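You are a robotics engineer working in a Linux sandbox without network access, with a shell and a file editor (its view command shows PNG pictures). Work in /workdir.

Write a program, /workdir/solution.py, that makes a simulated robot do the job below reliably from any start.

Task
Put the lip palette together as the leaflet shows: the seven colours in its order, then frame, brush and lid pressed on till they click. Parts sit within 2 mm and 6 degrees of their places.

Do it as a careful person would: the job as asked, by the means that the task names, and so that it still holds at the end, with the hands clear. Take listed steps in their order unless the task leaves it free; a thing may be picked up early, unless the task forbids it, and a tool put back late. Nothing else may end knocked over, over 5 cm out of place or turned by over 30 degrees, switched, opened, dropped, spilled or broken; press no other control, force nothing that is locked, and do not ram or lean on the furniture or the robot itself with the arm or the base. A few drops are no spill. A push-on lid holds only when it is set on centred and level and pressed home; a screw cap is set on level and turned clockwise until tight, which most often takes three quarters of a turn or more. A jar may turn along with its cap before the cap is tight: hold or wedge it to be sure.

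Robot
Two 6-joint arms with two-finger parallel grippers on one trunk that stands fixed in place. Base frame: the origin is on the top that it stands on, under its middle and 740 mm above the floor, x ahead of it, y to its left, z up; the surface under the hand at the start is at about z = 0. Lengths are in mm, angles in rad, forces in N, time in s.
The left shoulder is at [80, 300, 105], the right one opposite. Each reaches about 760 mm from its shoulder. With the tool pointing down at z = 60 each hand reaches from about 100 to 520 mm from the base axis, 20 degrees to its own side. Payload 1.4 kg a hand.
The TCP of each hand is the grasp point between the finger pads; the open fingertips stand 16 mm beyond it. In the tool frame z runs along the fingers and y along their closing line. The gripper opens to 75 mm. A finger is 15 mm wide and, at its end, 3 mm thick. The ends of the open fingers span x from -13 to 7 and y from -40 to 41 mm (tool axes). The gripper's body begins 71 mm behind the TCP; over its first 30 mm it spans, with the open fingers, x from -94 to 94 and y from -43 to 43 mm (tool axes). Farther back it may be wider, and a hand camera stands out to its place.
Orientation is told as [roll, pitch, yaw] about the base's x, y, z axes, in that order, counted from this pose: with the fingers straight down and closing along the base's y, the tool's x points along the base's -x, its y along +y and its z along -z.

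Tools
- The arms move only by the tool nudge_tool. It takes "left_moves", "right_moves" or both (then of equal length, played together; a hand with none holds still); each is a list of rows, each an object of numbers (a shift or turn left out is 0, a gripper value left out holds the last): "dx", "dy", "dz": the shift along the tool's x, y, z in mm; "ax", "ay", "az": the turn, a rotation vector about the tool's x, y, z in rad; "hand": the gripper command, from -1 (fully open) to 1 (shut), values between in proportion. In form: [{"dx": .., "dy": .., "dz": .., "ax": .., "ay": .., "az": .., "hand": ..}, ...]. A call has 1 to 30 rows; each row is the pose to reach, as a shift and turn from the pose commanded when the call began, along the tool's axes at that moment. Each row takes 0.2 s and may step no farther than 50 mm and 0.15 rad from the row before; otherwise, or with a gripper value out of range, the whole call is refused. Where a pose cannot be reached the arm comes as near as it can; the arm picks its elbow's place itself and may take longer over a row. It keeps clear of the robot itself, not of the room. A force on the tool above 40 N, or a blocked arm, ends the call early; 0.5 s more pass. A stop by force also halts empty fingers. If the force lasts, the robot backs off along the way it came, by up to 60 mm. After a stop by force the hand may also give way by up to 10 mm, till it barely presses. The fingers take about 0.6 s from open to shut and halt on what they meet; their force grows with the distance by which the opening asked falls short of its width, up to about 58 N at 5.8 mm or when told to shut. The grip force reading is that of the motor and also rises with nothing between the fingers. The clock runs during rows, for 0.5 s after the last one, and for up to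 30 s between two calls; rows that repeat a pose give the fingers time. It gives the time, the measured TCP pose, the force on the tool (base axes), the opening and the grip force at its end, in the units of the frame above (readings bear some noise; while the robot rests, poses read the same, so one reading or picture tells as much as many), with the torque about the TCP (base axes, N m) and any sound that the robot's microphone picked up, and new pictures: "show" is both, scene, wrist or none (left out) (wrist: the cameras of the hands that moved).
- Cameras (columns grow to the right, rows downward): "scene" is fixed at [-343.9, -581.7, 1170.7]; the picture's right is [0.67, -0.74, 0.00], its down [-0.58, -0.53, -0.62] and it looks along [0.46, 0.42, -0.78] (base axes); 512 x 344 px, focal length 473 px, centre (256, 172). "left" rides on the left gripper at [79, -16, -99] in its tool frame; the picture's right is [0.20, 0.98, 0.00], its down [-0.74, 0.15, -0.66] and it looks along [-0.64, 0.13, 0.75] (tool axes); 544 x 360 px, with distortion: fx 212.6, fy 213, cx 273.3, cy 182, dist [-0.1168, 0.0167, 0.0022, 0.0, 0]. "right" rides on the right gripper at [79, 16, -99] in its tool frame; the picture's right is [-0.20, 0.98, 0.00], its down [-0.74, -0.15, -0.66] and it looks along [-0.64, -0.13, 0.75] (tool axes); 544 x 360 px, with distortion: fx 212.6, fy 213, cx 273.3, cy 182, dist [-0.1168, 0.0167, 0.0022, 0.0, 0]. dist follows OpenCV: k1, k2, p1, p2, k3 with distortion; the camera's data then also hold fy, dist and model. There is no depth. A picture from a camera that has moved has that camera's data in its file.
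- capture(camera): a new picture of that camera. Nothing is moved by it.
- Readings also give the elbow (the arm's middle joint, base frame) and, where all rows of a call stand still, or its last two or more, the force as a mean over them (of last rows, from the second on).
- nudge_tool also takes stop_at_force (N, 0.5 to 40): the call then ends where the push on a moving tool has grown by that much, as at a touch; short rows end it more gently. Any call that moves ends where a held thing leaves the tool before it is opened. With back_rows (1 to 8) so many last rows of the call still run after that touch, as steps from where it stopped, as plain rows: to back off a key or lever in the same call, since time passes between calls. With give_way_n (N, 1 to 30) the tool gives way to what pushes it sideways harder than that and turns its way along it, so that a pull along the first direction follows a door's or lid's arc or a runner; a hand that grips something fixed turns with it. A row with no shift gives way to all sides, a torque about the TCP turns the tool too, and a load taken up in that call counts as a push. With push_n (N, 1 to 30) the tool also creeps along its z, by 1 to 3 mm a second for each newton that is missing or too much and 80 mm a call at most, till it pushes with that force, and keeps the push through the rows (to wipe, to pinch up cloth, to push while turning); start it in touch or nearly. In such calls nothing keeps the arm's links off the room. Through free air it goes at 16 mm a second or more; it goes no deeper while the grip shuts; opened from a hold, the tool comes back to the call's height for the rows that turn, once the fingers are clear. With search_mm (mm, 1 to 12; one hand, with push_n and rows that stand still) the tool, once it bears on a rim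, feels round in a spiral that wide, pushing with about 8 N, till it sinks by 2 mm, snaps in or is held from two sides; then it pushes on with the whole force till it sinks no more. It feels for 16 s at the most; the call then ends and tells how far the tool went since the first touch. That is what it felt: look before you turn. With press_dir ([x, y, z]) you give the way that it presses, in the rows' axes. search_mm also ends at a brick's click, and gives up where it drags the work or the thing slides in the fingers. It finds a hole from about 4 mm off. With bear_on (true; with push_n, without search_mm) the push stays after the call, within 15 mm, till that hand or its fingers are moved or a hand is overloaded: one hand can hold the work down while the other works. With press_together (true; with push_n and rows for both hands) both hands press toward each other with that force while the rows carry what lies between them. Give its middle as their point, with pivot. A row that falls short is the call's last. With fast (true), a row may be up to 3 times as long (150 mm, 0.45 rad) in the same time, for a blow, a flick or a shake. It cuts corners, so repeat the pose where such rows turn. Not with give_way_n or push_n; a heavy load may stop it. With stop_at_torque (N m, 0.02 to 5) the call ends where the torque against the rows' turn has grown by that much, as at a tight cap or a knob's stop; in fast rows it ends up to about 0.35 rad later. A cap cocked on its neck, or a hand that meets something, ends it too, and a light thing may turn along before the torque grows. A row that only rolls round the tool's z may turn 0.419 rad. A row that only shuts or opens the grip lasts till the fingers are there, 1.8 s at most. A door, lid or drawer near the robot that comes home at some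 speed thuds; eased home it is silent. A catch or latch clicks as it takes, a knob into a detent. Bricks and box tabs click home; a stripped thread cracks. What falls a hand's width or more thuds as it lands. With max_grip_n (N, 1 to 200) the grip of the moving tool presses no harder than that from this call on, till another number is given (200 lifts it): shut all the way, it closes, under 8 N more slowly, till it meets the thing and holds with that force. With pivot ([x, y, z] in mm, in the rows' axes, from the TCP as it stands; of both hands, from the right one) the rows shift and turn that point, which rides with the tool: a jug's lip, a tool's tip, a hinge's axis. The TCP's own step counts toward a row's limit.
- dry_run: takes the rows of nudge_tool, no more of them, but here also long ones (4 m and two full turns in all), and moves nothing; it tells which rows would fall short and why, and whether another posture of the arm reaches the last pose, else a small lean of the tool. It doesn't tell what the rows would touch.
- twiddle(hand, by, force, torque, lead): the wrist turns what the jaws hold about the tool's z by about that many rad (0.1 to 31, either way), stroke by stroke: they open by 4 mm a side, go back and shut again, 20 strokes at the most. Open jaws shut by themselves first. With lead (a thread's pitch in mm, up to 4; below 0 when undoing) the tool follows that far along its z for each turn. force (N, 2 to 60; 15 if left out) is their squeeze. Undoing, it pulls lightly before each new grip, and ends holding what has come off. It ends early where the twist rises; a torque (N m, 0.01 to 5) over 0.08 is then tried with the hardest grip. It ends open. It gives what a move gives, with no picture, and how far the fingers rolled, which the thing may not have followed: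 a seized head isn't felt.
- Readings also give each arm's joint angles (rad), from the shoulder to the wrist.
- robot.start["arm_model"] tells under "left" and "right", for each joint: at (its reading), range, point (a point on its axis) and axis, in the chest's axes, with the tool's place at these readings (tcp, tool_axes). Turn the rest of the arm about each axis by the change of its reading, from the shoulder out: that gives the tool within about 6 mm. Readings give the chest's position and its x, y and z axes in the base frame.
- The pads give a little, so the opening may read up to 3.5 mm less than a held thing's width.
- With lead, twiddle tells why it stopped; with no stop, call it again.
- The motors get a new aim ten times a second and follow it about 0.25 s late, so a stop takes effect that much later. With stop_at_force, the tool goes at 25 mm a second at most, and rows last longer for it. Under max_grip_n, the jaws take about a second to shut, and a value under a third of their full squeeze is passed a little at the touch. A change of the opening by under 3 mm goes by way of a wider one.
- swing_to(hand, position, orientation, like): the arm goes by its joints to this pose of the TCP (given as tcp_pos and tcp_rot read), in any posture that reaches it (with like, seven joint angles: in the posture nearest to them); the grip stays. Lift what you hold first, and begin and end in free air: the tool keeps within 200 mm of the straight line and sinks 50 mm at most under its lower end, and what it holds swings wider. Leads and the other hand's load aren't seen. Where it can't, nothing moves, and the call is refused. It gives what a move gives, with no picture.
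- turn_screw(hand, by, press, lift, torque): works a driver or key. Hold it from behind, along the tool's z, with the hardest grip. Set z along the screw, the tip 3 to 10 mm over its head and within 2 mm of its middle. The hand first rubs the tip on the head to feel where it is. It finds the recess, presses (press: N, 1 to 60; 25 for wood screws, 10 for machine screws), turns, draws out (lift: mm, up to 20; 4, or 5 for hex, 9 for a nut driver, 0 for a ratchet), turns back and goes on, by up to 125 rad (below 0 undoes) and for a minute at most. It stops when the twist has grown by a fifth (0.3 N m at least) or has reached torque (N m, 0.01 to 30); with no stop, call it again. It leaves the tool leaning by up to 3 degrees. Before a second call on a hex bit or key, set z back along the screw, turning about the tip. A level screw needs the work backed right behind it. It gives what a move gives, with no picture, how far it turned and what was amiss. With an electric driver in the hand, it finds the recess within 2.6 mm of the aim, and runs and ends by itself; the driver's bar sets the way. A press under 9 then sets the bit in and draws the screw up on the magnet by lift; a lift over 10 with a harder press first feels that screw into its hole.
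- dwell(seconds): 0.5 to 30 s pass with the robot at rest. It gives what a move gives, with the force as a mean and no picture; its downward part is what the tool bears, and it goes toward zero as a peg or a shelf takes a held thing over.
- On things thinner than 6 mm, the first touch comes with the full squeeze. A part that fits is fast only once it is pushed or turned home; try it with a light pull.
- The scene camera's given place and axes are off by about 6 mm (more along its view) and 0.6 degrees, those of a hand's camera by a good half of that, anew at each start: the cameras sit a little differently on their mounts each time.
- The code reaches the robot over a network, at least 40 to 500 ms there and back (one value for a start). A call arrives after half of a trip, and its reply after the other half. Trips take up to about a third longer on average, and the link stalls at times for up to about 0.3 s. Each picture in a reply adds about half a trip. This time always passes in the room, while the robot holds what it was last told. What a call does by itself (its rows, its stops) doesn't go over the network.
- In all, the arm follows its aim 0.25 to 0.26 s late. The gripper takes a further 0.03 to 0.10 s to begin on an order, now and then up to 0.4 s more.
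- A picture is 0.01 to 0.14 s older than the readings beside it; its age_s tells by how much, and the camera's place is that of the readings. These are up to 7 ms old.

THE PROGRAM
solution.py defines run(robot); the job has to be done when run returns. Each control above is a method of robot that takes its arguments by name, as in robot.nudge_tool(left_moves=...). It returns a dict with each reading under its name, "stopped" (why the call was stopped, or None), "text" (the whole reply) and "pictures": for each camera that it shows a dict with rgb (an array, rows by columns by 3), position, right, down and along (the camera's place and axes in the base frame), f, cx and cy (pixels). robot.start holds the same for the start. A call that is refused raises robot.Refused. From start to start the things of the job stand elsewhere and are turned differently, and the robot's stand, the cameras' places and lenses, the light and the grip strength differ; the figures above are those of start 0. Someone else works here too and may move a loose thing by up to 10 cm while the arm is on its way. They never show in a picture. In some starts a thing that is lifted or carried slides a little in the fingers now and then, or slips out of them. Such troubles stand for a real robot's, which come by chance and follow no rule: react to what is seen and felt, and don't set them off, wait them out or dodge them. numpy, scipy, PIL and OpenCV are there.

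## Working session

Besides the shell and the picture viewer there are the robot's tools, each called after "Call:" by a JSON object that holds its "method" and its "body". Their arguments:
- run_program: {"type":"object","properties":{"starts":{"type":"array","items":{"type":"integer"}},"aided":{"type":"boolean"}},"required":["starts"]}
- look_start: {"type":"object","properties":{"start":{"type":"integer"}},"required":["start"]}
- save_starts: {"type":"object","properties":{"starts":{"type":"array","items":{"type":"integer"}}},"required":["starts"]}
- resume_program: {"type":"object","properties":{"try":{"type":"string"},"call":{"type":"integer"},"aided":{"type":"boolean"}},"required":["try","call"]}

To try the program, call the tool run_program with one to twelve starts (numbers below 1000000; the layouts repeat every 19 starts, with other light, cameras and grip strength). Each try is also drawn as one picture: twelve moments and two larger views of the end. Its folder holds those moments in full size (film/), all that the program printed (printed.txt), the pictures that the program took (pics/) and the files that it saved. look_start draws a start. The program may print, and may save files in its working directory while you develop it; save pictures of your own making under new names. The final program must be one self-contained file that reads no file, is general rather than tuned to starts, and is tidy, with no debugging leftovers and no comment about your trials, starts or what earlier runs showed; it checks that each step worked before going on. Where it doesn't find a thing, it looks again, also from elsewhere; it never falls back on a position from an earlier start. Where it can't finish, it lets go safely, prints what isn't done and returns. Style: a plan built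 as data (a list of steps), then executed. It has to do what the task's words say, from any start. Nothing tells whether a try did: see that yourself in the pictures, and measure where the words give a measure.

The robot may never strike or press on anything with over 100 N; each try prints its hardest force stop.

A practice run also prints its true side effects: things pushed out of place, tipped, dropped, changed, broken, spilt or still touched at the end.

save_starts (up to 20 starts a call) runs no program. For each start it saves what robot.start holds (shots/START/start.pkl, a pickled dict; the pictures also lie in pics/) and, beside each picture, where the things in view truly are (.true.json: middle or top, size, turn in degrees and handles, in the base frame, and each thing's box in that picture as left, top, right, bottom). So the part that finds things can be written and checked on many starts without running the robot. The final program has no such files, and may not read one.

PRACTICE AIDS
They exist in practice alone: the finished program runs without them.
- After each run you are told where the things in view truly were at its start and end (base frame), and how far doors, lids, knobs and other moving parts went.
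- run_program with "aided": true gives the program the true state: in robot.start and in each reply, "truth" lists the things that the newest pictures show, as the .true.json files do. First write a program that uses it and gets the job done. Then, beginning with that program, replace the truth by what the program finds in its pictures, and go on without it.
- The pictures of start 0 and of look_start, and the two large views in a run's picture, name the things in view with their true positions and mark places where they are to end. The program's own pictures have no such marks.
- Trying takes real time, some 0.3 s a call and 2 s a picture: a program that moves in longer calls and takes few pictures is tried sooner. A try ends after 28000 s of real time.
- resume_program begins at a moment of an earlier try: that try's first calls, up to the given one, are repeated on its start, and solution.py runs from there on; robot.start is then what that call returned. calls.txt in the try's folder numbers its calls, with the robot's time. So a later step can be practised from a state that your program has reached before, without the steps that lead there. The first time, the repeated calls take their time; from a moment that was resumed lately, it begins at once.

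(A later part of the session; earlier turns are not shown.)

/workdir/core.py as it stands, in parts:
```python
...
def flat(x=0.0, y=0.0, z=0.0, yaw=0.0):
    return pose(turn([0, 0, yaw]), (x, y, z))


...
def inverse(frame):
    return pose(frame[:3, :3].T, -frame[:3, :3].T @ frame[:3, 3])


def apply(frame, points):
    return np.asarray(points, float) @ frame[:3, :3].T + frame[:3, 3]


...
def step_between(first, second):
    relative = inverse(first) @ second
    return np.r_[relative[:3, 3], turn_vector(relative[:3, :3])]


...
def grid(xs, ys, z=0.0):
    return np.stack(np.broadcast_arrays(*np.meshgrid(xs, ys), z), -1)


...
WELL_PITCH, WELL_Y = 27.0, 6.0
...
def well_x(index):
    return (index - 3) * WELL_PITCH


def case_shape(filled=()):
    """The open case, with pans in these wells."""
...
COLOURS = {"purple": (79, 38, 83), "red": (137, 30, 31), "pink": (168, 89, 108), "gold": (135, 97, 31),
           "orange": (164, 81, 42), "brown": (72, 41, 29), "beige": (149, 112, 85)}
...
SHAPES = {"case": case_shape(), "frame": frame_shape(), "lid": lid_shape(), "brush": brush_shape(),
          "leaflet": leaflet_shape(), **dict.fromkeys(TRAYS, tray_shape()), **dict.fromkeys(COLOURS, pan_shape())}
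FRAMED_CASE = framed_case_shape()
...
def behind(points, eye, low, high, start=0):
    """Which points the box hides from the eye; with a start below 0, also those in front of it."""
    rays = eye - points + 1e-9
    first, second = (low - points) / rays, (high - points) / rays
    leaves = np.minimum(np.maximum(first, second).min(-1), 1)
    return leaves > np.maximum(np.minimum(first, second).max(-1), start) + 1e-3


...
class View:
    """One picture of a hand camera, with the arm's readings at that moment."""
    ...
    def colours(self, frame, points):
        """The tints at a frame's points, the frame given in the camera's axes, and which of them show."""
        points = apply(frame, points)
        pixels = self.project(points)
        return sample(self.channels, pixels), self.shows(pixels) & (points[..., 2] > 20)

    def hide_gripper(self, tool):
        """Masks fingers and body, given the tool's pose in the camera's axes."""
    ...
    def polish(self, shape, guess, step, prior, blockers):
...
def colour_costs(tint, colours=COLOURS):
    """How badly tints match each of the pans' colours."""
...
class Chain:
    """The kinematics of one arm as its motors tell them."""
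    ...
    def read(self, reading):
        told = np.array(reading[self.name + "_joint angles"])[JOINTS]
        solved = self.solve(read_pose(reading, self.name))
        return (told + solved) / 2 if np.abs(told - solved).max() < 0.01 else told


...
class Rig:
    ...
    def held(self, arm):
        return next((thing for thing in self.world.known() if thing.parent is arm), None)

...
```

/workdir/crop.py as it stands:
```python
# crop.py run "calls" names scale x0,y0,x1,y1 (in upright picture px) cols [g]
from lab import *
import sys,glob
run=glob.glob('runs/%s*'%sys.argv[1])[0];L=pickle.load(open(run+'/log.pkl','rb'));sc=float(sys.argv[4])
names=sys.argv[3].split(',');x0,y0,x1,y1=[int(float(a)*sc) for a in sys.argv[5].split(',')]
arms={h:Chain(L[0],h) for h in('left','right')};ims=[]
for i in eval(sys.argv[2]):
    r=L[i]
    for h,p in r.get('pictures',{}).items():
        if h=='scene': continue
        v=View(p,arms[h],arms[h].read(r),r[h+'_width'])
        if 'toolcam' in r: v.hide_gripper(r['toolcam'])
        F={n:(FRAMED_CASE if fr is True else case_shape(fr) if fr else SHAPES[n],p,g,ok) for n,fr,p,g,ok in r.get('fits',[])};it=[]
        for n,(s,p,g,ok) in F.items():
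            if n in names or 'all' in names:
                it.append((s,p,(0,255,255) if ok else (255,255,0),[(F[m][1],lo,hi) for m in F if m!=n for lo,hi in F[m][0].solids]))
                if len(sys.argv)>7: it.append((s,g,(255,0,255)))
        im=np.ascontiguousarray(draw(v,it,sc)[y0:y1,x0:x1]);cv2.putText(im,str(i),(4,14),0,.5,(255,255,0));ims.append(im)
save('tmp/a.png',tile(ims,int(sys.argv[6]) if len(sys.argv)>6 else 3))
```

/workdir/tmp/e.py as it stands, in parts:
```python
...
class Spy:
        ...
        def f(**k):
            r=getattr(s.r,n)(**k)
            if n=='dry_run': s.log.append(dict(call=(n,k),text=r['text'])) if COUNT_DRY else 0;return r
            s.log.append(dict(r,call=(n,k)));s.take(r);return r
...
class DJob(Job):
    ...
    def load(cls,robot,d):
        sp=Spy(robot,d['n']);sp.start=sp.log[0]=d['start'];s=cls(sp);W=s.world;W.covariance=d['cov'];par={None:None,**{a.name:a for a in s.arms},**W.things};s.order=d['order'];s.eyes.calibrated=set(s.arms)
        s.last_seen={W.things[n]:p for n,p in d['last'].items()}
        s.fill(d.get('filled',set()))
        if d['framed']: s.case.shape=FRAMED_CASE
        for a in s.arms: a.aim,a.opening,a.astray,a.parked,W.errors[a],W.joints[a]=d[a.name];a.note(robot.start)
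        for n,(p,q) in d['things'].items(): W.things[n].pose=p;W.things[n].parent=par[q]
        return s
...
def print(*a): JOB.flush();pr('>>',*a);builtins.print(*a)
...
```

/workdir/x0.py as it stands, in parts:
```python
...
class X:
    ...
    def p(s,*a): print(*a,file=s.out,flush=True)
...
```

```bash
cd /workdir && awk '/== step 6/,/^186 /' runs/039_start123/out.txt | cut -c1-250
```

```text
== step 6 ('lay', 4) after call 88 t699 
   ALLOWS left [202.  356.2  26.4] lean 0.12 (8,) True
   PICK red left lean 0.12 o 45.0 at [ 2.6  0.  21.3]
90 l nu [231.3 370.9  72. ] Fz-0 w75  | T [201 361   5] -136 t0 d [-0.8 -6.7  0.1] 1.4
91 l nuP [206.1 359.7  71. ] Fz-0 w75  red:0.84/47 | T [201 361   5] -136 t0 d [-0.7 -7.   0.1] 1.4
92 l nuP [203.6 357.2  41.7] Fz0 w46  red:0.90/47 | T [201 361   5] -136 t0 d [-0.6 -7.1  0.1] 1.4
93 l nu [201.3 355.1  26.1] Fz0 w45  | T [201 361   5] -136 t0 d [-0.6 -7.1  0.1] 1.4
94 l nu [201.5 355.2  25.9] Fz-0 w29  | T [201 361   5] -136 t0 d [-0.7 -7.   0.1] 1.4
95 l nuP [201.6 355.8  52.4] Fz1 w29  red:0.80/47 | T [201 362  31] -136 t0 d [-0.2 -7.3  0.7] 1.5
96 l nu [229.8  13.1  52.6] Fz-1 w29  | T [222  20  33] 162 t0 inC [38.2 26.7] z[33.0, 46.0] dC [-1.3 -0.8 -0.5] 0.4
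   ADOPT case v 97 q0.69 n131 m49 [184.8   1.1  -0.2] -> [182.    1.7   0.1] -20.0 [177.0, 8.0, 5.0] -20.0
97 l nuP [212.7  -1.6  49.7] Fz0 w29  red:0.63/46 !lid:0.60/63/m33 !fir:0.38/34 !cas:0.65/133/m54 | T [203   6  29] 160 t0 inC [25.1  7. ] z[29.0, 43.0] dC [ 0.3 -0.2 -0.3] -0.1
98 l nuP [209.8  -1.8  34.3] Fz-2 w29  red:0.64/46 !fir:0.32/26 !sec:0.30/32 cas:0.66/122/m23 | T [204   5  15] 160 t1 inC [26.4  6.4] z[15.0, 29.0] dC [-0.8 -0.6 -1. ] -0.3
99 l nu [209.8  -3.2  24.9] Fz2 w29  OVER-0.7 OVER-0.7 | T [205   4   5] 160 t0 inC [27.7  5.8] z[5.0, 19.0]
100 l nu [209.4  -3.7  25.2] Fz1 w42  | T [205   4   5] 160 t0 inC [27.7  5.8] z[5.0, 19.0]
101 l nuP [209.6  -4.   51.7] Fz-0 w42  !fir:0.31/31 !sec:0.34/34 cas:0.64/158/m15 | T [205   4   5] 160 t0 inC [27.7  5.8] z[5.0, 19.0]
== step 7 ('lay', 5) after call 101 t777 
   ALLOWS left [132.  451.1  20.8] lean 0.00 (8,) True
   PICK purple left lean 0.00 o 45.0 at [ 0.8  0.  20.8]
103 l nu [284.6 418.5  71.4] Fz1 w75  | T [135 460   0] -76 t0 d [-2.8 -9.7  0.1] 1.2
104 l nuP [130.9 452.5  66.5] Fz0 w75  pur:0.86/47 | T [135 460   0] -76 t0 d [-2.9 -9.6  0. ] 1.3
105 l nuP [131.7 452.   36.6] Fz-0 w46  pur:0.83/40 | T [135 460   0] -76 t0 d [-2.9 -9.6  0. ] 1.3
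106 l nu [131.4 450.4  21. ] Fz-0 w45  | T [135 460   0] -76 t0 d [-2.9 -9.6  0. ] 1.3
107 l nu [131.5 450.5  20.8] Fz-0 w29  | T [134 460   0] -76 t0 d [-2.4 -9.7  0. ] 1.2
108 l nuP [131.3 450.   45.7] Fz0 w29  pur:0.80/45 | T [134 459  25] -76 t0 d [-2.8 -9.2  0. ] 1.1
109 l nu [356.1 185.1  60.5] Fz-1 w29  | T [354 189  40] -162 t1 d [ 2.4 -4.  -0.1] 1.3
110 l nuP [233.2 -10.7  49.4] Fz-0 w29  pur:0.70/45 !lid:0.45/67/m36 !lea:0.45/15 !fir:0.40/36 cas:0.64/118/m13 | T [226  -4  29] 158 t0 inC [50.1  5.5] z[29.0, 43.0] dC [ 0.8  0.5 -0.3] 1.1
111 l nuP [233.5  -9.8  34.2] Fz0 w29  pur:0.70/45 !lid:0.31/68 !fir:0.43/33 cas:0.63/113 | T [229  -4  14] 160 t0 inC [53.   6.5] z[14.0, 28.0] dC [ 0.4  0.1 -0.5] -0.0
112 l nu [232.9 -10.9  24.6] Fz2 w29  OVER-1.0 OVER-1.0 | T [230  -5   5] 160 t0 inC [54.2  5.9] z[5.0, 19.0]
113 l nu [233.4 -10.4  24.1] Fz2 w42  | T [230  -5   5] 160 t0 inC [54.2  5.9] z[5.0, 19.0]
114 l nuP [234.4  -9.9  51.7] Fz-0 w42  !lea:0.35/14 !fir:0.32/32 !sec:0.31/30 cas:0.64/132/m18 | T [230  -5   5] 160 t0 inC [54.2  5.9] z[5.0, 19.0]
== step 8 ('lay', 6) after call 114 t854 
   PICK brown left lean 0.00 o 45.0 at [ 0.8  0.  20.8]
115 l nuP [243.3 122.2  65.8] Fz0 w75  cas:0.52/150 bro:0.86/47 | T [237 129   0] 147 t0 d [ 4.2 -6.  -0.4] 0.5
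116 l nuP [240.9 122.5  35.7] Fz-1 w46  cas:0.52/138/m10 bro:0.84/40 | T [237 129   0] 147 t0 d [ 4.1 -6.1 -0.4] 0.5
117 l nu [241.2 122.6  20.2] Fz1 w45  | T [237 129   0] 147 t0 d [ 4.1 -6.1 -0.4] 0.5
118 l nu [241.4 122.8  20.2] Fz-0 w30  | T [237 129   0] 147 t0 d [ 4.2 -6.  -0.4] 0.7
119 l nuP [240.2 123.2  45.2] Fz-1 w30  bro:0.72/50 cas:0.51/149 | T [236 130  25] 147 t0 d [ 3.7 -6.3 -0.6] 0.8
   ADOPT case v 120 q0.68 n87 m33 [179.3   3.1   0. ] -> [191.6  -0.1   0.1] -20.0 [177.0, 8.0, 5.0] -20.0
120 l nuP [260.3 -19.5  50.1] Fz-0 w30  bro:0.68/50 !lid:0.34/81 !lea:0.46/17 !cas:0.66/99/m32 | T [252 -14  30] 159 t0 inC [78.  5.] z[30.0, 44.0] dC [-9.3  0.4 -1.9] 0.4
121 l nuP [270.5 -21.5  34.9] Fz-1 w30  bro:0.65/49 !lid:0.36/71 !lea:0.38/22 cas:0.57/97 | T [265 -17  16] 160 t1 inC [91.2  6.6] z[16.0, 30.0] dC [-10.2  -0.3  -1.9] -0.2
122 l nu [267.8 -21.8  27.8] Fz1 w30  OVER1.6 | T [264 -18   9] 160 t1 inC [90.6  5.3] z[9.0, 23.0] dC [-10.9  -0.2  -2.4] -0.1
123 l nu [268.4 -21.8  27.8] Fz3 w30  OVER1.6 | T [264 -18   9] 160 t1 inC [90.6  5.3] z[9.0, 23.0]
124 l nu [269.  -22.   26.8] Fz1 w43  | T [262 -16   5] 159 t16 inC [88.1  6.5] z[5.0, 24.0]
   ADOPT case v 125 q0.68 n111 m42 [190.4   0.6   0.1] -> [185.3   1.9   0.1] -20.0 [177.0, 8.0, 5.0] -20.0
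125 l nuP [269.3 -21.3  54.3] Fz0 w43  !lid:0.50/74/m51 !fir:0.35/34 cas:0.55/114 | T [262 -16   5] 159 t16 inC [88.1  6.5] z[5.0, 24.0]
== step 9 ('check_pans',) after call 125 t928 
126 l nuP [178.   30.2 119.4] Fz0 w43  cas:0.73/205 
127 l nuP [160.7   8.8 120.1] Fz0 w43  cas:0.73/188 !fir:0.38/45 
128 l nu [203.9  38.6 119.4] Fz1 w43  
129 l nuP [201.6  27.3 120.1] Fz-0 w43  cas:0.61/219 
== step 10 ('press_on', 'frame') after call 129 t957 
130 l nu [346.6 432.8 132.9] Fz0 w43  | T [ 228 -218    5] -96 t0 d [-6.4 -2.   0.4] 1.3
131 l nu [208.7 590.1 130.7] Fz1 w43  | T [ 228 -218    5] -96 t0 d [-6.4 -2.   0.4] 1.3
   ALLOWS right [ 219.8 -241.2   23.9] lean 0.01 (8,) True
   ALLOWS right [204.   -4.7  23.5] lean 0.00 (8,) False
   ALLOWS right [ 219.6 -243.1   24.5] lean 0.12 (8,) True
   ALLOWS right [205.8  -5.3  24.1] lean 0.12 (8,) False
   ALLOWS right [ 219.9 -239.4   24.4] lean 0.12 (8,) True
   ALLOWS right [202.3  -4.   24. ] lean 0.12 (8,) False
   ALLOWS right [ 223.1 -200.7   24.4] lean 0.12 (8,) True
   ALLOWS right [165.8   9.   24. ] lean 0.12 (8,) True
   PICK frame right lean 0.12 o 73.0 at [-19.4   0.   19. ]
140 r nu [ 221.5 -206.3   68.9] Fz0 w75  | T [ 228 -218    5] -96 t0 d [-6.4 -2.   0.4] 1.3
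   ADOPT frame v 141 q0.60 n182 m52 [ 221.7 -220.3    5.4] -> [ 224.2 -216.4    5.3] -95.0 [228.0, -218.0, 15.0] -96.0
141 r nuP [ 222.2 -206.6   68.6] Fz1 w75  !fra:0.59/182/m42 | T [ 228 -218    5] -96 t0 d [-3.8  1.6  0.3] 1.1
142 r nuP [ 224.4 -199.    41.1] Fz-1 w75  fra:0.56/182 | T [ 228 -218    5] -96 t0 d [-4.   1.8  0.5] 1.2
143 r nu [ 225.5 -196.9   24. ] Fz-1 w75  | T [ 228 -218    5] -96 t0 d [-4.   1.8  0.5] 1.2
144 r nu [ 225.1 -197.    24.1] Fz0 w57  | T [ 228 -218    5] -96 t0 d [-4.5  1.8  0.5] 1.0
145 r nuP [ 224.7 -200.    49.1] Fz-0 w57  fra:0.63/152 | T [ 227 -220   29] -95 t0 d [-4.2  1.4  1.8] 0.1
   ALLOWS right [166.    9.   23.1] lean 0.12 (0,) True
   ALLOWS right [143.4 -54.1  43.1] lean 0.12 (0,) True
148 r nuP [143.5 -55.   47.1] Fz-0 w57  fra:0.57/152 cas:0.49/143/m22 | T [173 -64  28] -21 t1 inC [ 20.9 -69. ] z[28.0, 49.0] dC [-16.5  -0.1   0.8] 0.1
149 r nuP [143.4 -54.   42. ] Fz-0 w57  fra:0.57/152 !fir:0.49/14 cas:0.48/131 | T [170 -60  22] -20 t1 inC [ 16.7 -66.3] z[22.0, 45.0] dC [-16.1  -1.2   1.9] -0.2
150 r nuP [161.8   0.3  42.1] Fz1 w57  fra:0.56/157 | T [191  -9  21] -21 t4 inC [ 15.5 -25. ] z[21.0, 46.0] dC [-16.2  13.8   2.8] 6.4
151 r nu [160.5  -0.3  37.6] Fz10 w57  | T [190 -10  18] -21 t3 inC [ 14.5 -27.4] z[18.0, 42.0] dC [-16.5  15.7   1.1] 7.3
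152 r nu [160.5   0.3  37.7] Fz12 w57  | T [190  -9  18] -22 t3 inC [ 14.3 -26.5] z[18.0, 42.0] dC [-16.7  15.2   1. ] 8.1
153 r nu [160.4   0.4  36.6] Fz14 w57  | T [189  -9  18] -22 t2 inC [ 13.3 -26.7] z[18.0, 41.0] dC [-16.   15.6  -0.3] 8.1
154 r nu [160.2   0.7  36.1] Fz16 w57  | T [189  -8  18] -22 t2 inC [ 13.1 -25.7] z[18.0, 40.0] dC [-16.3  14.9  -0.9] 8.0
155 r nu [159.9   1.1  35.4] Fz20 w57  | T [189  -8  18] -22 t1 inC [ 13.1 -25.7] z[18.0, 40.0] dC [-16.8  15.3  -1.8] 7.8
156 r nu [163.6   3.9  43. ] Fz-0 w57  | T [192  -5  19] -21 t4 inC [ 15.4 -22.1] z[19.0, 51.0] dC [-15.8  15.4   5.6] 7.6
157 r nuP [165.2   7.5  42. ] Fz-1 w57  fra:0.45/149/m19 ~fra:0.54/150/m29 SLID[ 0.4 -0.1  1.2  1.1 -3.3 -0.2] | T [194  -1  19] -21 t3 inC [ 16.4 -17.8] z[19.0, 50.0] dC [-15.9  15.5   5.9] 7.9
158 r nu [164.4   9.9  38.1] Fz9 w57  | T [194   2  18] -20 t1 inC [ 15.7 -14.8] z[18.0, 43.0] dC [-18.   14.9   1.6] 7.2
159 r nu [163.9  10.6  37.7] Fz11 w57  | T [193   2  18] -20 t1 inC [ 14.8 -15.1] z[18.0, 43.0] dC [-18.   15.8   1. ] 7.3
160 r nu [163.6  11.6  37.1] Fz12 w57  | T [193   3  18] -20 t1 inC [ 14.5 -14.1] z[18.0, 43.0] dC [-18.5  15.7   0.3] 7.3
161 r nu [163.   12.5  36.6] Fz16 w57  | T [193   4  18] -20 t2 inC [ 14.3 -13.1] z[18.0, 43.0] dC [-19.4  15.6  -0.5] 7.3
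162 r nu [165.1   8.2  42.5] Fz-0 w57  | T [194   1  19] -20 t4 inC [ 16.  -15.8] z[19.0, 51.0] dC [-17.   14.    5.1] 6.9
163 r nuP [166.1  11.2  42.7] Fz-1 w57  fra:0.49/141/m18 ~fra:0.55/141/m28 SLID[ 0.3  0.1  1.5  0.7 -4.   0.2] | T [195   4  18] -20 t4 inC [ 16.3 -12.7] z[18.0, 52.0] dC [-17.   14.1   7.8] 7.0
164 r nu [165.9  13.8  38.2] Fz10 w57  | T [195   6  18] -20 t1 inC [ 15.8 -10.7] z[18.0, 44.0] dC [-19.1  14.8   1.8] 7.3
165 r nu [166.   14.5  37.6] Fz10 w57  | T [195   6  18] -20 t1 inC [ 15.8 -10.7] z[18.0, 43.0] dC [-19.4  15.7   1.1] 7.2
166 r nu [165.4  15.3  37.3] Fz12 w57  | T [195   7  18] -20 t1 inC [ 15.8 -10.7] z[18.0, 43.0] dC [-20.4  16.4   0.6] 7.3
167 r nu [165.   16.4  36.8] Fz14 w57  | T [194   8  18] -20 t2 inC [15.6 -9.7] z[18.0, 43.0] dC [-21.1  16.4  -0. ] 7.2
168 r nu [164.7  17.4  36.9] Fz18 w57  | T [194   9  18] -20 t2 inC [15.4 -8.8] z[18.0, 43.0] dC [-21.8  16.4  -0.2] 7.3
169 r nu [166.6  13.5  43.7] Fz1 w57  | T [196   6  18] -20 t4 inC [ 18.  -11.2] z[18.0, 54.0] dC [-20.4  14.8   7.4] 7.0
170 r nuP [168.1   9.8  44.2] Fz-0 w57  fra:0.51/138/m20 ~fra:0.59/134/m33 SLID[ 0.5  0.4  1.5  0.  -4.5  0.3] | T [197   2  19] -20 t5 inC [ 19.9 -14.9] z[19.0, 55.0] dC [-19.1  15.8   8.4] 7.4
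171 r nu [167.1  11.7  38.3] Fz7 w57  | T [196   3  19] -20 t1 inC [ 18.7 -14.2] z[19.0, 43.0] dC [-21.  17.   1.] 7.1
172 r nu [167.9  11.9  37.6] Fz10 w57  | T [196   4  18] -20 t1 inC [ 18.4 -13.2] z[18.0, 43.0] dC [-20.3  16.5   1.1] 7.0
173 r nu [167.2  13.   37.1] Fz11 w57  | T [195   5  18] -20 t1 inC [ 17.2 -12.4] z[18.0, 43.0] dC [-20.4  16.7   0.5] 7.1
174 r nu [166.5  13.9  36.8] Fz14 w57  | T [195   6  18] -21 t2 inC [ 17.  -11.5] z[18.0, 43.0] dC [-21.4  16.4  -0.1] 7.9
175 r nu [165.6  15.2  36.5] Fz18 w57  | T [194   7  18] -21 t2 inC [ 15.8 -10.7] z[18.0, 43.0] dC [-21.8  16.7  -0.7] 7.9
176 r nu [168.3  10.1  44.3] Fz-0 w57  | T [197   3  19] -20 t5 inC [ 19.6 -13.9] z[19.0, 55.0] dC [-20.1  15.1   7.1] 6.9
177 r nuP [164.1  10.8  45. ] Fz-0 w57  fra:0.51/130/m17 ~fra:0.61/126/m36 SLID[ 0.5  0.1  1.6  0.3 -4.9  0.3] | T [193   3  18] -20 t5 inC [ 15.7 -14.8] z[18.0, 56.0] dC [-19.9  15.3  10.6] 7.1
178 r nu [163.6  13.5  38.1] Fz8 w57  | T [192   6  19] -20 t1 inC [ 14.1 -12.1] z[19.0, 43.0] dC [-21.3  15.4   1.1] 7.2
179 r nu [163.6  14.3  37.5] Fz10 w57  | T [191   7  18] -21 t1 inC [ 12.9 -11.4] z[18.0, 43.0] dC [-20.6  15.5   1.3] 7.9
180 r nu [163.3  15.   37.2] Fz12 w57  | T [191   7  18] -21 t1 inC [ 12.9 -11.4] z[18.0, 43.0] dC [-21.3  16.1   0.7] 7.8
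181 r nu [162.9  15.9  37.1] Fz12 w57  | T [191   8  18] -21 t2 inC [ 12.7 -10.4] z[18.0, 43.0] dC [-22.1  15.9   0.4] 7.8
182 r nu [161.8  16.8  36.3] Fz16 w57  | T [190   9  18] -21 t2 inC [11.5 -9.7] z[18.0, 43.0] dC [-22.6  15.8  -0.6] 7.5
183 r nu [165.9  11.2  45.2] Fz1 w57  | T [193   4  18] -20 t5 inC [ 15.5 -13.9] z[18.0, 57.0] dC [-19.7  15.1   9.2] 6.5
   ALLOWS right [191.5  71.8  42.6] lean 0.42 (0,) True
   ADOPT case v 185 q0.44 n89 m12 [183.6   2.5   0. ] -> [192.8  14.7  -0. ] -12.0 [181.0, 21.0, 5.0] -13.0
185 r nuP [192.7  70.7  45.3] Fz-0 w57  fra:0.57/124/m18 ~fra:0.66/123/m31 SLID[ 0.4  0.2  2.1 -0.5 -4.4  0.5] !sec:0.36/27 !cas:0.18/99 | T [222  62  16] -20 t6 inC [30.7 49.2] z[16.0, 60.0] dC [-27.    2.9  14.7] 0.4
>> press_on: the case has been moved
186 r nu [192.4  70.7  46.2] Fz0 w57  | T [222  62  16] -20 t6 inC [30.7 49.2] z[16.0, 60.0] dC [-27.2   2.6  14.7] 0.4
```

```bash
cd /workdir && python3 crop.py 039_start123 "[23,32,52,97,120,148]" case 1.15 0,0,544,360 2 g
```

```text
(no output)
```

View /workdir/tmp/a.png

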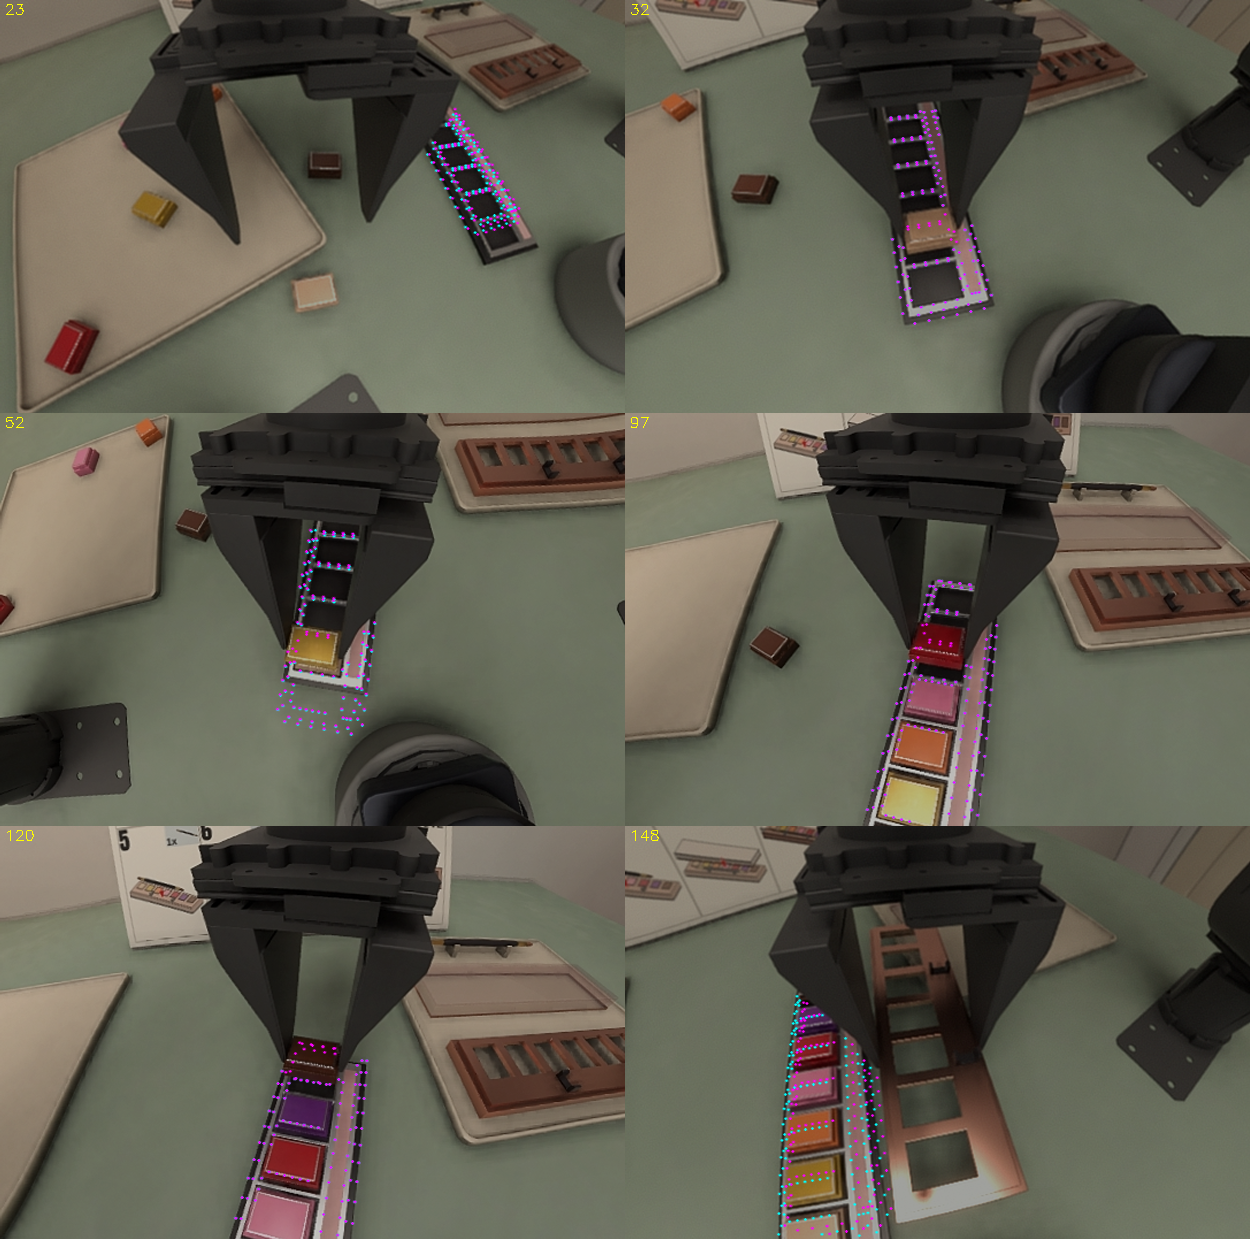

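```bash
cd /workdir && python3 crop.py 039_start123 "[7,8,9,16,17,18]" all 1.15 0,0,544,360 2; cat rp.py; cat rs.py | head -40
```

```text
# estimator-only replay of logged aided runs: rp.py tag runprefix... ; patches in tmp/patch_<tag>.py
import os;os.environ['OMP_NUM_THREADS']=os.environ['OPENBLAS_NUM_THREADS']='1'
import sys,glob,pickle,io,re
from multiprocessing import Pool
tag=sys.argv[1]
def one(d):
    G={};os.chdir('/workdir/tmp');src=open('/workdir/core.py').read()
    if os.path.exists('patch_%s.py'%tag): src+='\n'+open('patch_%s.py'%tag).read()
    exec(src+'\n'+open('/workdir/dbg.py').read().replace("open('out.txt','w')","open('rp_%s_%s.txt','w')"%(tag,d.split('/')[-1])),G);G['cv2'].setNumThreads(1)
    np=G['np'];inverse=G['inverse'];L=pickle.load(open(d+'/log.pkl','rb'));S=pickle.load(open(d+'/states.pkl','rb'));ks=sorted(k for k in S if k in eval(os.environ.get('STEPS','range(2,13)')))
    if not ks: return d,[]
    class R: start=L[0];Refused=KeyError
    st=S[ks[0]];R.start={**L[0]};job=G['DJob'].load(R,st);G['JOB']=job;W=job.world;sp=job.robot;E=[]
    for a in job.arms:
        a.joints=W.joints[a]
        if hasattr(a,'blur') or 'blur_of' in G:
            j=G['Job'](R);b=[x for x in j.arms if x.name==a.name][0];j.eyes.take(b,L[0]['pictures'][a.name]);a.blur=getattr(b,'blur',0)
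    for r in L[:st['n']]: sp.take(r)
    for k in ks:
        step=G['PLAN'][k]
        if step[0] not in('lay','press_on'): continue
        t=job.things[job.order[step[1]] if step[0]=='lay' else step[1]];job.focus=t.name;job.flush();G['pr']('== step',k,step);done=False;last=None
        for i in range(S[k]['n']+1,S[k+1]['n']+1 if k+1 in S else len(L)):
            r=L[i];sp.log=L[:i]+[dict(r,fits=[])];job.flush()
            if 'time' not in r: continue
            n,kw=r['call'];a=job.arms[int(kw.get('hand')=='right' or 'right_moves' in kw)];sp.take(r);job.note(a,r);rows=kw.get(a.name+'_moves')
            if 'max_grip_n' in kw and t.pose is not None and a.width>3: W.gripped(t,a)
            elif t.parent is a and rows and(rows[-1]['hand']<1 or a.width<3):
                if abs(inverse(W.where(job.case))@W.where(t))[1,3]<25 and abs(inverse(W.where(job.case))@W.where(t))[0,3]<100:
                    job.forget(t);done=True
                    if step[0]=='lay': job.fill(job.filled|{step[1]})
                    else: job.case.shape=G['FRAMED_CASE'];W.loosen(job.case,(1.5,1.5,0,0,0,.01))
                else: W.hand_over(t,None,(1.5,1.5,3,.1,.1,.04));W.rest(t,job.eyes.footing(t,W.where(t))[0] if t.name!='brush' else W.where(t)[2,3],.5)
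            if r.get('pictures'):
                v=job.eyes.take(a,r['pictures'][a.name]);near=np.linalg.norm((inverse(W.where(job.case))@job.tool(a))[:2,3]/(1.2,.9))<100
                if t.parent is a: job.eyes.follow_held(v,t)
                elif t.pose is not None:
                    job.landmarks(v,t)
                    if not job.eyes.confirm(v,t): job.fits.append('LOST');E.append(('lost',t.name,i))
                over=t.name in('frame','lid') and t.parent is a and abs((inverse(W.where(job.case))@W.where(t))[1,3])<30
                if over: pass
                elif t.parent is a and near or done:
                    job.landmarks(v,job.case)
                    if not job.eyes.confirm(v,job.case): job.fits.append('LOST');E.append(('lost','case',i))
                else: job.landmarks(v)
                T=G['tposes'](sp.truth.values())
                if t.parent is a and near and t.name in sp.fresh:
                    c=inverse(T['case'])@T[t.name];e=inverse(W.where(job.case))@W.where(t);last=(t.name,i,*(e[:3,3]-c[:3,3]),np.degrees(G['wrap'](G['yaw_of'](e)-G['yaw_of'](c),np.pi)))
            elif last and t.parent is a: E.append(last);last=None
    job.flush();return d.split('/')[-1],E
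if __name__=='__main__':
    import numpy as np;np.set_printoptions(precision=2,suppress=True)
    D=[d for p in sys.argv[2:] for d in sorted(glob.glob('/workdir/runs/%s*'%p))];A=Pool(2,maxtasksperchild=1).map(one,D,1);pickle.dump(A,open('/workdir/tmp/rp_%s.pkl'%tag,'wb'))
    for kind in('pan','frame','brush','lid'):
        rows=[(run[9:],e) for run,E in A for e in E if e[0]==kind or kind=='pan' and e[0] not in('frame','brush','lid','lost')]
        seen=set();rows=[(r,e) for r,e in rows if(r,e[0]) not in seen and not seen.add((r,e[0]))]
        if rows: X=np.array([e[2:] for _,e in rows]);print(kind,len(X),'mean',X.mean(0),'rms',np.sqrt((X**2).mean(0)),'bad',['%s@%d%s'%(r,e[1],np.round(e[2:5],1)) for r,e in rows if max(abs(e[2]),abs(e[3]))>1.65 or abs(e[4])>2.6])
    print('lost',[(run[9:],*e[1:]) for run,E in A for e in E if e[0]=='lost'])
# survey replay on logged runs: rs.py runprefix...
import os;os.environ['OMP_NUM_THREADS']=os.environ['OPENBLAS_NUM_THREADS']='1'
import sys,glob,pickle,re
from multiprocessing import Pool
def one(d):
    G={};os.chdir('/workdir/tmp');exec(open('/workdir/tmp/core_rs.py').read()+'\n'+open('/workdir/dbg.py').read().replace("open('out.txt','w')","open('rs_%s.txt','w')"%d.split('/')[-1]),G);G['cv2'].setNumThreads(1)
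    np=G['np'];L=pickle.load(open(d+'/log.pkl','rb'))
    class R: start=L[0];Refused=KeyError
    sp=G['Spy'](R);job=G['DJob'](sp);G['JOB']=job;W=job.world
    for r in L[:20]: sp.take(r)
    V=[job.eyes.take(a,L[0]['pictures'][a.name]) for a in job.arms]
    for i,r in enumerate(L[1:40],1):
        if len(V)==15: break
        if 'time' not in r: continue
        n,kw=r['call'];a=job.arms[int(kw.get('hand')=='right' or 'right_moves' in kw)];sp.log=L[:i]+[dict(r,fits=[])];job.note(a,r)
        if r.get('pictures'): V.append(job.eyes.take(a,r['pictures'][a.name]))
    names=os.environ.get('NAMES');names=eval(names) if names else (*G['TRAYS'],"case","frame","leaflet","brush","lid",*G['COLOURS'])
    job.eyes.discover(V,[job.things[n] for n in names]);lsa=G['linear_sum_assignment'];TT=[]
    def spy(t):
        os.environ.get('MAT') and print(t.round().astype(int));r=lsa(t);best=t[r].sum();alts=[]
        for i in range(7):
            u=t.copy();u[i,r[1][i]]=1e5;alts.append(u[lsa(u)].sum()-best)
        TT.append('perm %s margin %.0f %s own %s'%(r[1],min(alts),[list(G['COLOURS'])[i][:3] for i in np.argsort(alts)[:2]],t[r].round().astype(int)));return r
    G['linear_sum_assignment']=spy;job.eyes.sort_pans(V);T=G['tposes'](sp.truth.values());o=[]
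    if 'leaflet' in T: T['leaflet']=T['leaflet']@G['flat'](0,-96)
    Q={m[1]:m[2] for m in re.finditer(r'ADOPT (.+?) v \d+ q(\S+)',open('rs_%s.txt'%d.split('/')[-1]).read())}
    for n in names:
        t=job.things[n]
        if t.pose is None: o.append(n+' MISSING');continue
        e=min(np.linalg.norm((W.where(t)-T[m])[:2,3]) for m in (G['TRAYS'] if 'tray' in n else [n]) if m in T) if n in T else -1
        if e>6 or float(Q.get(n,0))<t.shape.least+.06: o.append('%s e%.0f q%s'%(n,e,Q.get(n)))
    lf=job.things['leaflet']
    if 0:
        rd=[G['read_order'](v,W.expect(v,W.place(lf))[0]@G['PAGE']) for v in V];o.append('reads %s'%[''.join(c[:2] for c in r) for r in rd if r])
    print(d[-11:],TT,o,flush=True)
if __name__=='__main__':
    Pool(2,maxtasksperchild=1).map(one,[d for p in sys.argv[1:] for d in sorted(glob.glob('/workdir/runs/%s*'%p))],1)
```

View /workdir/tmp/a.png

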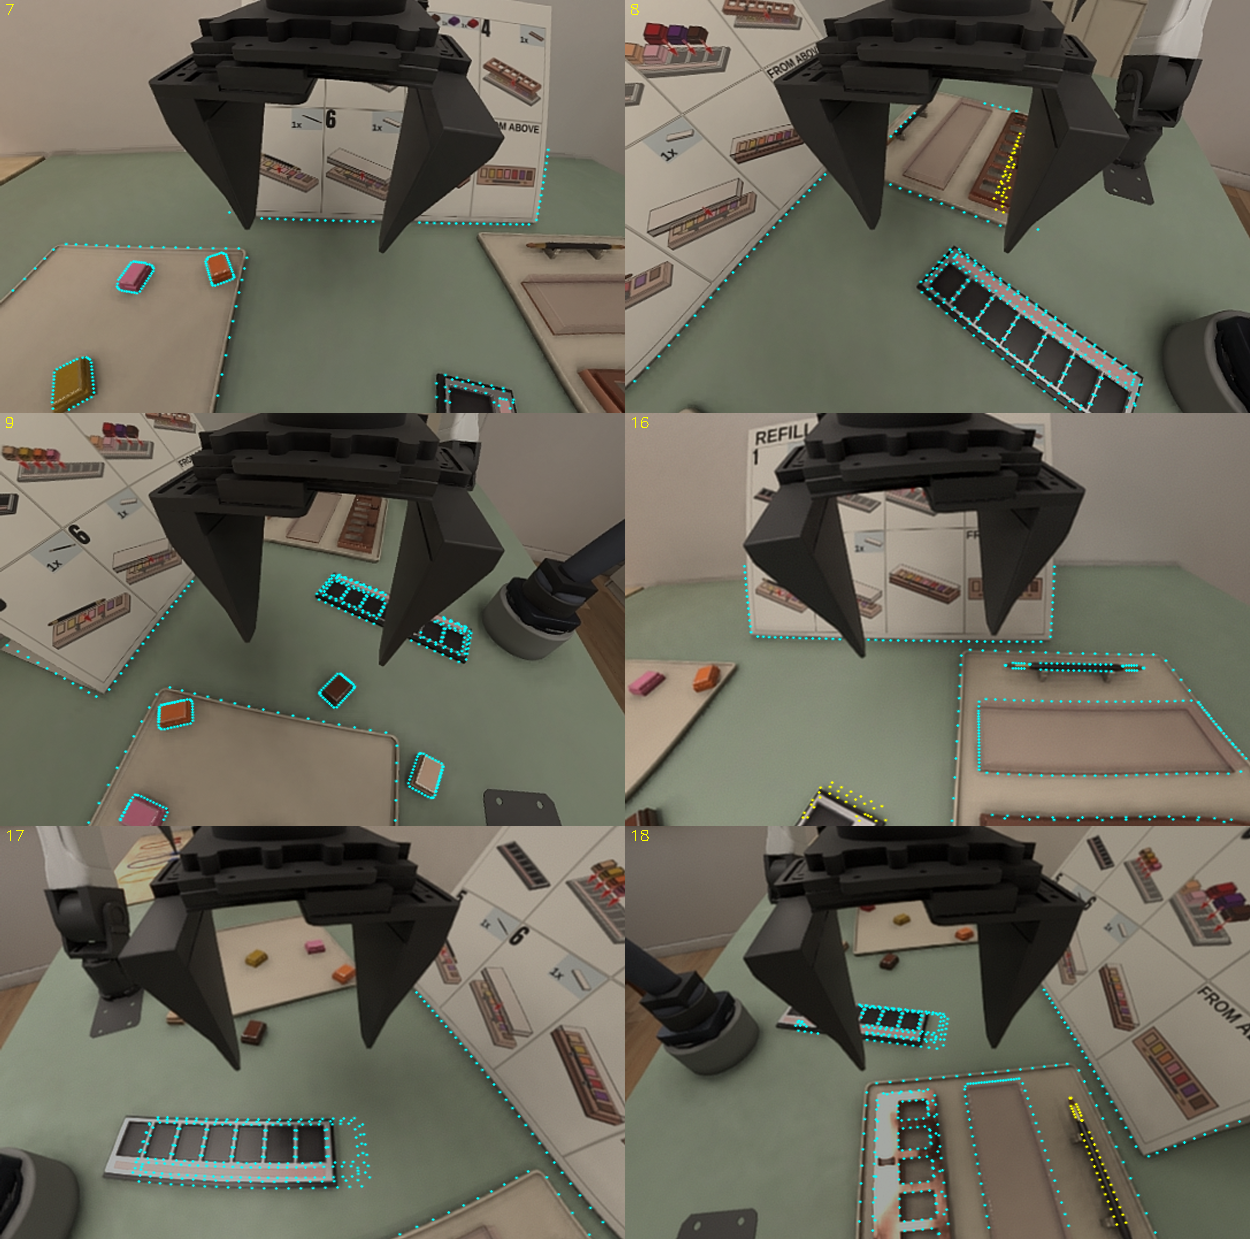

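```bash
cd /workdir; cat lab.py | head -50; ls runs | tail -70 | tr '\n' ' '; du -sh runs; df -h . | tail -1
```

```text
from core import *
import pickle,time
np.set_printoptions(precision=3,suppress=True,linewidth=200)
TN={'palette case':'case','palette frame':'frame','lip brush':'brush','clear palette lid':'lid','cover tray':'first tray','refill tray':'second tray','palette leaflet':'leaflet',**{c+' colour pan':c for c in COLOURS}}
TRUTH=pickle.load(open('/workdir/tmp/truth.pkl','rb'))
def truth(run):
    o={}
    for n,(c,y,z) in TRUTH[run].items():
        n=TN[n]; zz=z[0]
        if n=='brush': zz=19
        o[n]=flat(c[0],c[1],zz,np.radians(y))
    return o
def load(run):
    L=pickle.load(open(run+'/log.pkl','rb'))
    arms={h:Chain(L[0],h) for h in('left','right')}
    V=[]
    for i,r in enumerate(L):
        for h,p in r.get('pictures',{}).items():
            if h!='scene':
                v=View(p,arms[h],arms[h].read(r),r[h+'_width']);v.i=i;V.append(v)
    return L,arms,V
def draw(v,items,sc=2,hid=False):
    im=np.clip(v.rgb,0,255).astype(np.uint8)
    if hid: im=im.copy();im[v.hidden>0,0]=160
    im=cv2.resize(im,None,fx=sc,fy=sc,interpolation=cv2.INTER_CUBIC)
    for shape,fr,col,*bl in items:
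        _,px,seen=v.edge_points(shape,fr,*bl)
        for p in px[seen]: cv2.circle(im,tuple(int(a) for a in ((p+.5)*sc-.5)*16),16 if sc>2 else 12,col,-1,cv2.LINE_AA,4)
    return im[::-1,::-1]
def save(n,im): cv2.imwrite(n,np.ascontiguousarray(im[...,::-1]))
def tile(ims,cols):
    h=max(i.shape[0] for i in ims);w=max(i.shape[1] for i in ims)
    M=np.zeros((h*((len(ims)+cols-1)//cols),w*cols,3),np.uint8)
    for k,i in enumerate(ims): M[k//cols*h:k//cols*h+i.shape[0],k%cols*w:k%cols*w+i.shape[1]]=i
    return M
def prep(W,v):
    a=v.arm;W.moved(a,v.joints);pl=W.tool(a,v.joints)
    if v.i==0:
        g,r,c=W.expect(v,pl);f=v.locate(finger_shape(a.camera_side,v.width),g,c+np.eye(6)*1e-8);W.take_in(v,pl,f)
    v.hide_gripper(W.expect(v,W.tool(a,v.joints))[0])
def calibrated(run,verbose=False,names=None):
    L,arms,V=load(run);W=World(list(arms.values()));tr=truth(run)
    for n,t in W.things.items():
        if n in tr: W.put(t,tr[n],[.4,.4,.3 if n!='brush' else 1.5,.002,.002,.006])
    for v in V:
        if v.width<70: continue
        prep(W,v);v.fits={};out=[]
        for n in names or ('case','frame')+TRAYS+tuple(COLOURS)+('lid','brush'):
            t=W.things[n];g,r,c=W.expect(v,W.place(t))
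            if np.linalg.norm(g[:3,3])>(420 if n not in COLOURS else 330): continue
026_start28 026_start33 026_start36 027_start38 027_start40 027_start41 027_start43 027_start44 027_start48 028_start40 028_start41 028_start43 028_start44 028_start48 028_start57 028_start58 028_start61 028_start64 028_start69 029_start100 029_start101 029_start102 029_start103 029_start104 029_start105 029_start106 029_start107 029_start108 029_start109 029_start110 029_start64 030_start108 031_start108 032_start105 033_start108 034_start108 035_start108 036_start108 037_start105 037_start108 037_start111 037_start112 037_start113 037_start114 037_start115 037_start116 037_start117 037_start118 037_start119 037_start37 038_start120 038_start121 038_start122 038_start123 038_start124 038_start125 038_start126 038_start127 038_start128 038_start129 038_start130 038_start131 039_start123 039_start125 039_start132 039_start133 039_start134 039_start135 039_start136 039_start137 7.1G	runs
/dev/vda        252G   11G   71G  14% /
```

```bash
cd /workdir && mkdir -p tmp/cv && cat > y0.py <<'E'
# builds tmp/cv/<run>.pkl: views with accepted case / frame fits
import os;os.environ['OMP_NUM_THREADS']=os.environ['OPENBLAS_NUM_THREADS']='1'
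from core import *
import glob,pickle,sys
from multiprocessing import Pool
cv2.setNumThreads(1)
def one(d):
    L=pickle.load(open(d+'/log.pkl','rb'));arms={h:Chain(L[0],h) for h in('left','right')};o=[];rng=np.random.default_rng(0)
    for i,r in enumerate(L):
        F={n:(k,p,ok) for n,k,p,g,ok in r.get('fits',[])}
        if 'case' not in F or not F['case'][2] or 'toolcam' not in r: continue
        h=[h for h in r['pictures'] if h!='scene'][0];w=r[h+'_width'];k,p,_=F['case']
        tool=r['toolcam'];held=[n for n in F if n!='case' and F[n][2] and np.linalg.norm((F[n][1]-tool)[:3,3])<(30 if n in COLOURS else 45) and 3<w<60]
        near=np.linalg.norm(p[:3,3])<230
        if not(i<20 or near and (held and held[0] in('frame','lid','brush') or rng.random()<.45)): continue
        v=View(r['pictures'][h],arms[h],arms[h].read(r),w);v.hide_gripper(tool);v.rgb=v.rgb.clip(0,255).astype(np.uint8);v.arm=None
        o.append(dict(i=i,v=v,kind=k,pose=p,held=held[0] if held else None,blockers=[(F[n][1],lo-(2.5,2.5,0),hi+2.5) for n in held for lo,hi in SHAPES[n].solids]))
    pickle.dump(o,open('tmp/cv/%s.pkl'%d.split('/')[-1],'wb'));return len(o)
if __name__=='__main__':
    D=[d for p in('029_start10','037_start11','039') for d in sorted(glob.glob('runs/%s*'%p))]
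    print(Pool(2,maxtasksperchild=1).map(one,D,1))
E
time python3 y0.py; du -sh tmp/cv
```

```text
[22, 24, 23, 20, 21, 20, 21, 22, 23, 23, 24, 21, 23, 20, 22, 23, 24, 21, 22, 37, 21, 22, 19, 22, 24, 24, 21]
2.2G	tmp/cv
real	0m55.737s
user	1m33.192s
sys	0m11.109s
```

```bash
cd /workdir && cat > y1.py <<'E'
# lengthwise merit landscape of the case fit: y1.py variant
import os;os.environ['OMP_NUM_THREADS']=os.environ['OPENBLAS_NUM_THREADS']='1'
from core import *
import glob,pickle,sys
from multiprocessing import Pool
cv2.setNumThreads(1)
ORDER=['beige','gold','orange','pink','red','purple','brown']
tag=sys.argv[1]
def shape_of(k): return FRAMED_CASE if k is True else case_shape(k or ())
def extra(v,k,f,bl): return 0
if os.path.exists('tmp/var_%s.py'%tag): exec(open('tmp/var_%s.py'%tag).read())
prior=np.linalg.inv(np.diag([3,1.5,1.5,.008,.008,.01])**2)
def one(p):
    o=[]
    for e in pickle.load(open(p,'rb')):
        if '039_start123' in p: continue
        if os.environ.get('ONLY') and not eval(os.environ['ONLY'],dict(k=e['kind'])): continue
        s=shape_of(e['kind']);R=[]
        for dx in np.arange(-30,31,3):
            g=e['pose']@flat(dx);f=e['v'].polish(s,g,np.zeros(6),prior,e['blockers'])
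            if f: R.append((step_between(e['pose'],f.pose)[0],(f.quality-.3)*f.count+extra(e['v'],e['kind'],f,e['blockers']),f.count,dx))
        o.append((p[7:-4],e['i'],e['kind'],e['held'],np.array(R)))
    return o
if __name__=='__main__':
    A=sum(Pool(2).map(one,sorted(glob.glob('tmp/cv/*.pkl')),1),[]);pickle.dump(A,open('tmp/y1_%s.pkl'%tag,'wb'))
    G={}
    for run,i,k,held,R in A:
        if not len(R): continue
        grp='framed' if k is True else 'empty' if not k else '1-3' if len(k)<4 else '4-6' if len(k)<7 else 'frame-held' if held=='frame' else 'full'
        t=R[np.abs(R[:,0])<2.5,1].max(initial=-9);part=R[(np.abs(R[:,0])>3.5)&(np.abs(R[:,0])<23),1].max(initial=-9);al=R[np.abs(R[:,0])>23,1].max(initial=-9)
        G.setdefault(grp,[]).append((t,part,al,R[R[:,3]==0,0].sum(),run[4:]+'@%d'%i))
    for g,X in G.items():
        Y=np.array([x[:4] for x in X]);print('%-10s n%3d true %.0f | part margin p5 %.1f p50 %.1f lose %d | pitch margin p5 %.1f p50 %.1f lose %d beaten %d | dx %.2f +- %.2f'%(g,len(Y),np.median(Y[:,0]),*np.percentile(Y[:,0]-Y[:,1],[5,50]),(Y[:,0]<Y[:,1]).sum(),*np.percentile(Y[:,0]-Y[:,2],[5,50]),(Y[:,0]<Y[:,2]).sum(),(Y[:,2]>1.15*Y[:,0]+3).sum(),Y[:,3].mean(),Y[:,3].std()),[x[4]+'(%.0f,%.0f,%.0f)'%x[:3] for x in X if max(x[1:3])>x[0]+2][:6])
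E
time python3 y1.py base
```

```text
empty      n175 true 56 | part margin p5 13.3 p50 27.5 lose 0 | pitch margin p5 4.6 p50 18.6 lose 1 beaten 0 | dx -0.00 +- 0.14 []
1-3        n 78 true 48 | part margin p5 6.6 p50 16.9 lose 0 | pitch margin p5 0.9 p50 13.5 lose 3 beaten 0 | dx -0.04 +- 0.11 ['start117@49(7,2,9)']
4-6        n148 true 43 | part margin p5 0.5 p50 9.3 lose 5 | pitch margin p5 0.6 p50 6.5 lose 6 beaten 0 | dx -0.00 +- 0.10 ['start104@108(24,27,21)', 'start109@102(35,37,34)']
full       n 12 true 42 | part margin p5 1.8 p50 11.2 lose 0 | pitch margin p5 1.4 p50 10.1 lose 0 beaten 0 | dx -0.02 +- 0.18 []
frame-held n 56 true 33 | part margin p5 -3.0 p50 7.4 lose 18 | pitch margin p5 -1.1 p50 11.0 lose 8 beaten 0 | dx -0.02 +- 0.07 ['start100@126(36,41,37)', 'start101@130(42,45,44)', 'start101@131(43,44,45)', 'start103@144(57,59,57)', 'start105@134(52,55,51)', 'start119@121(46,48,47)']
framed     n103 true 39 | part margin p5 11.1 p50 22.4 lose 0 | pitch margin p5 -1.4 p50 3.2 lose 21 beaten 0 | dx 0.02 +- 0.12 ['start105@148(26,12,28)', 'start114@144(29,15,31)']
real	2m17.255s
user	4m21.692s
sys	0m1.858s
```

```bash
cd /workdir && cat > tmp/var_col.py <<'E'
W=float(os.environ.get('W',1))
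def extra(v,k,f,bl):
    t=0
    for w in (range(7) if k is True else k or ()):
        P=grid(well_x(w)+np.linspace(-6.5,6.5,4),WELL_Y+np.array([-8,0,8]),19).reshape(-1,3)
        c,shown=v.colours(f.pose,P[None]);c,shown=c[0],shown[0]
        for place,low,high in bl:
            back=inverse(place);shown&=~behind(apply(back@f.pose,P),back[:3,3],low,high)
        costs=colour_costs(c);hit=(c[:,1]>.42)&(costs[ORDER[w]]<np.min(list(costs.values()),0)+2)
        t+=W*(hit-.6)[shown].sum()
    return t
E
time ONLY="bool(k)" python3 y1.py col
```

```text
1-3        n 78 true 56 | part margin p5 9.0 p50 19.9 lose 0 | pitch margin p5 7.8 p50 27.5 lose 2 beaten 0 | dx -0.04 +- 0.11 ['start117@49(7,2,9)']
4-6        n148 true 58 | part margin p5 11.1 p50 20.2 lose 0 | pitch margin p5 24.0 p50 38.6 lose 1 beaten 0 | dx -0.00 +- 0.10 ['start113@105(9,8,11)']
full       n 12 true 61 | part margin p5 13.7 p50 25.9 lose 0 | pitch margin p5 30.0 p50 52.7 lose 0 beaten 0 | dx -0.02 +- 0.18 []
frame-held n 56 true 52 | part margin p5 14.7 p50 22.5 lose 0 | pitch margin p5 37.5 p50 52.9 lose 0 beaten 0 | dx -0.02 +- 0.07 []
framed     n103 true 60 | part margin p5 29.1 p50 42.4 lose 0 | pitch margin p5 46.4 p50 56.9 lose 0 beaten 0 | dx 0.02 +- 0.12 []
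real	2m21.736s
user	4m26.796s
sys	0m3.053s
```

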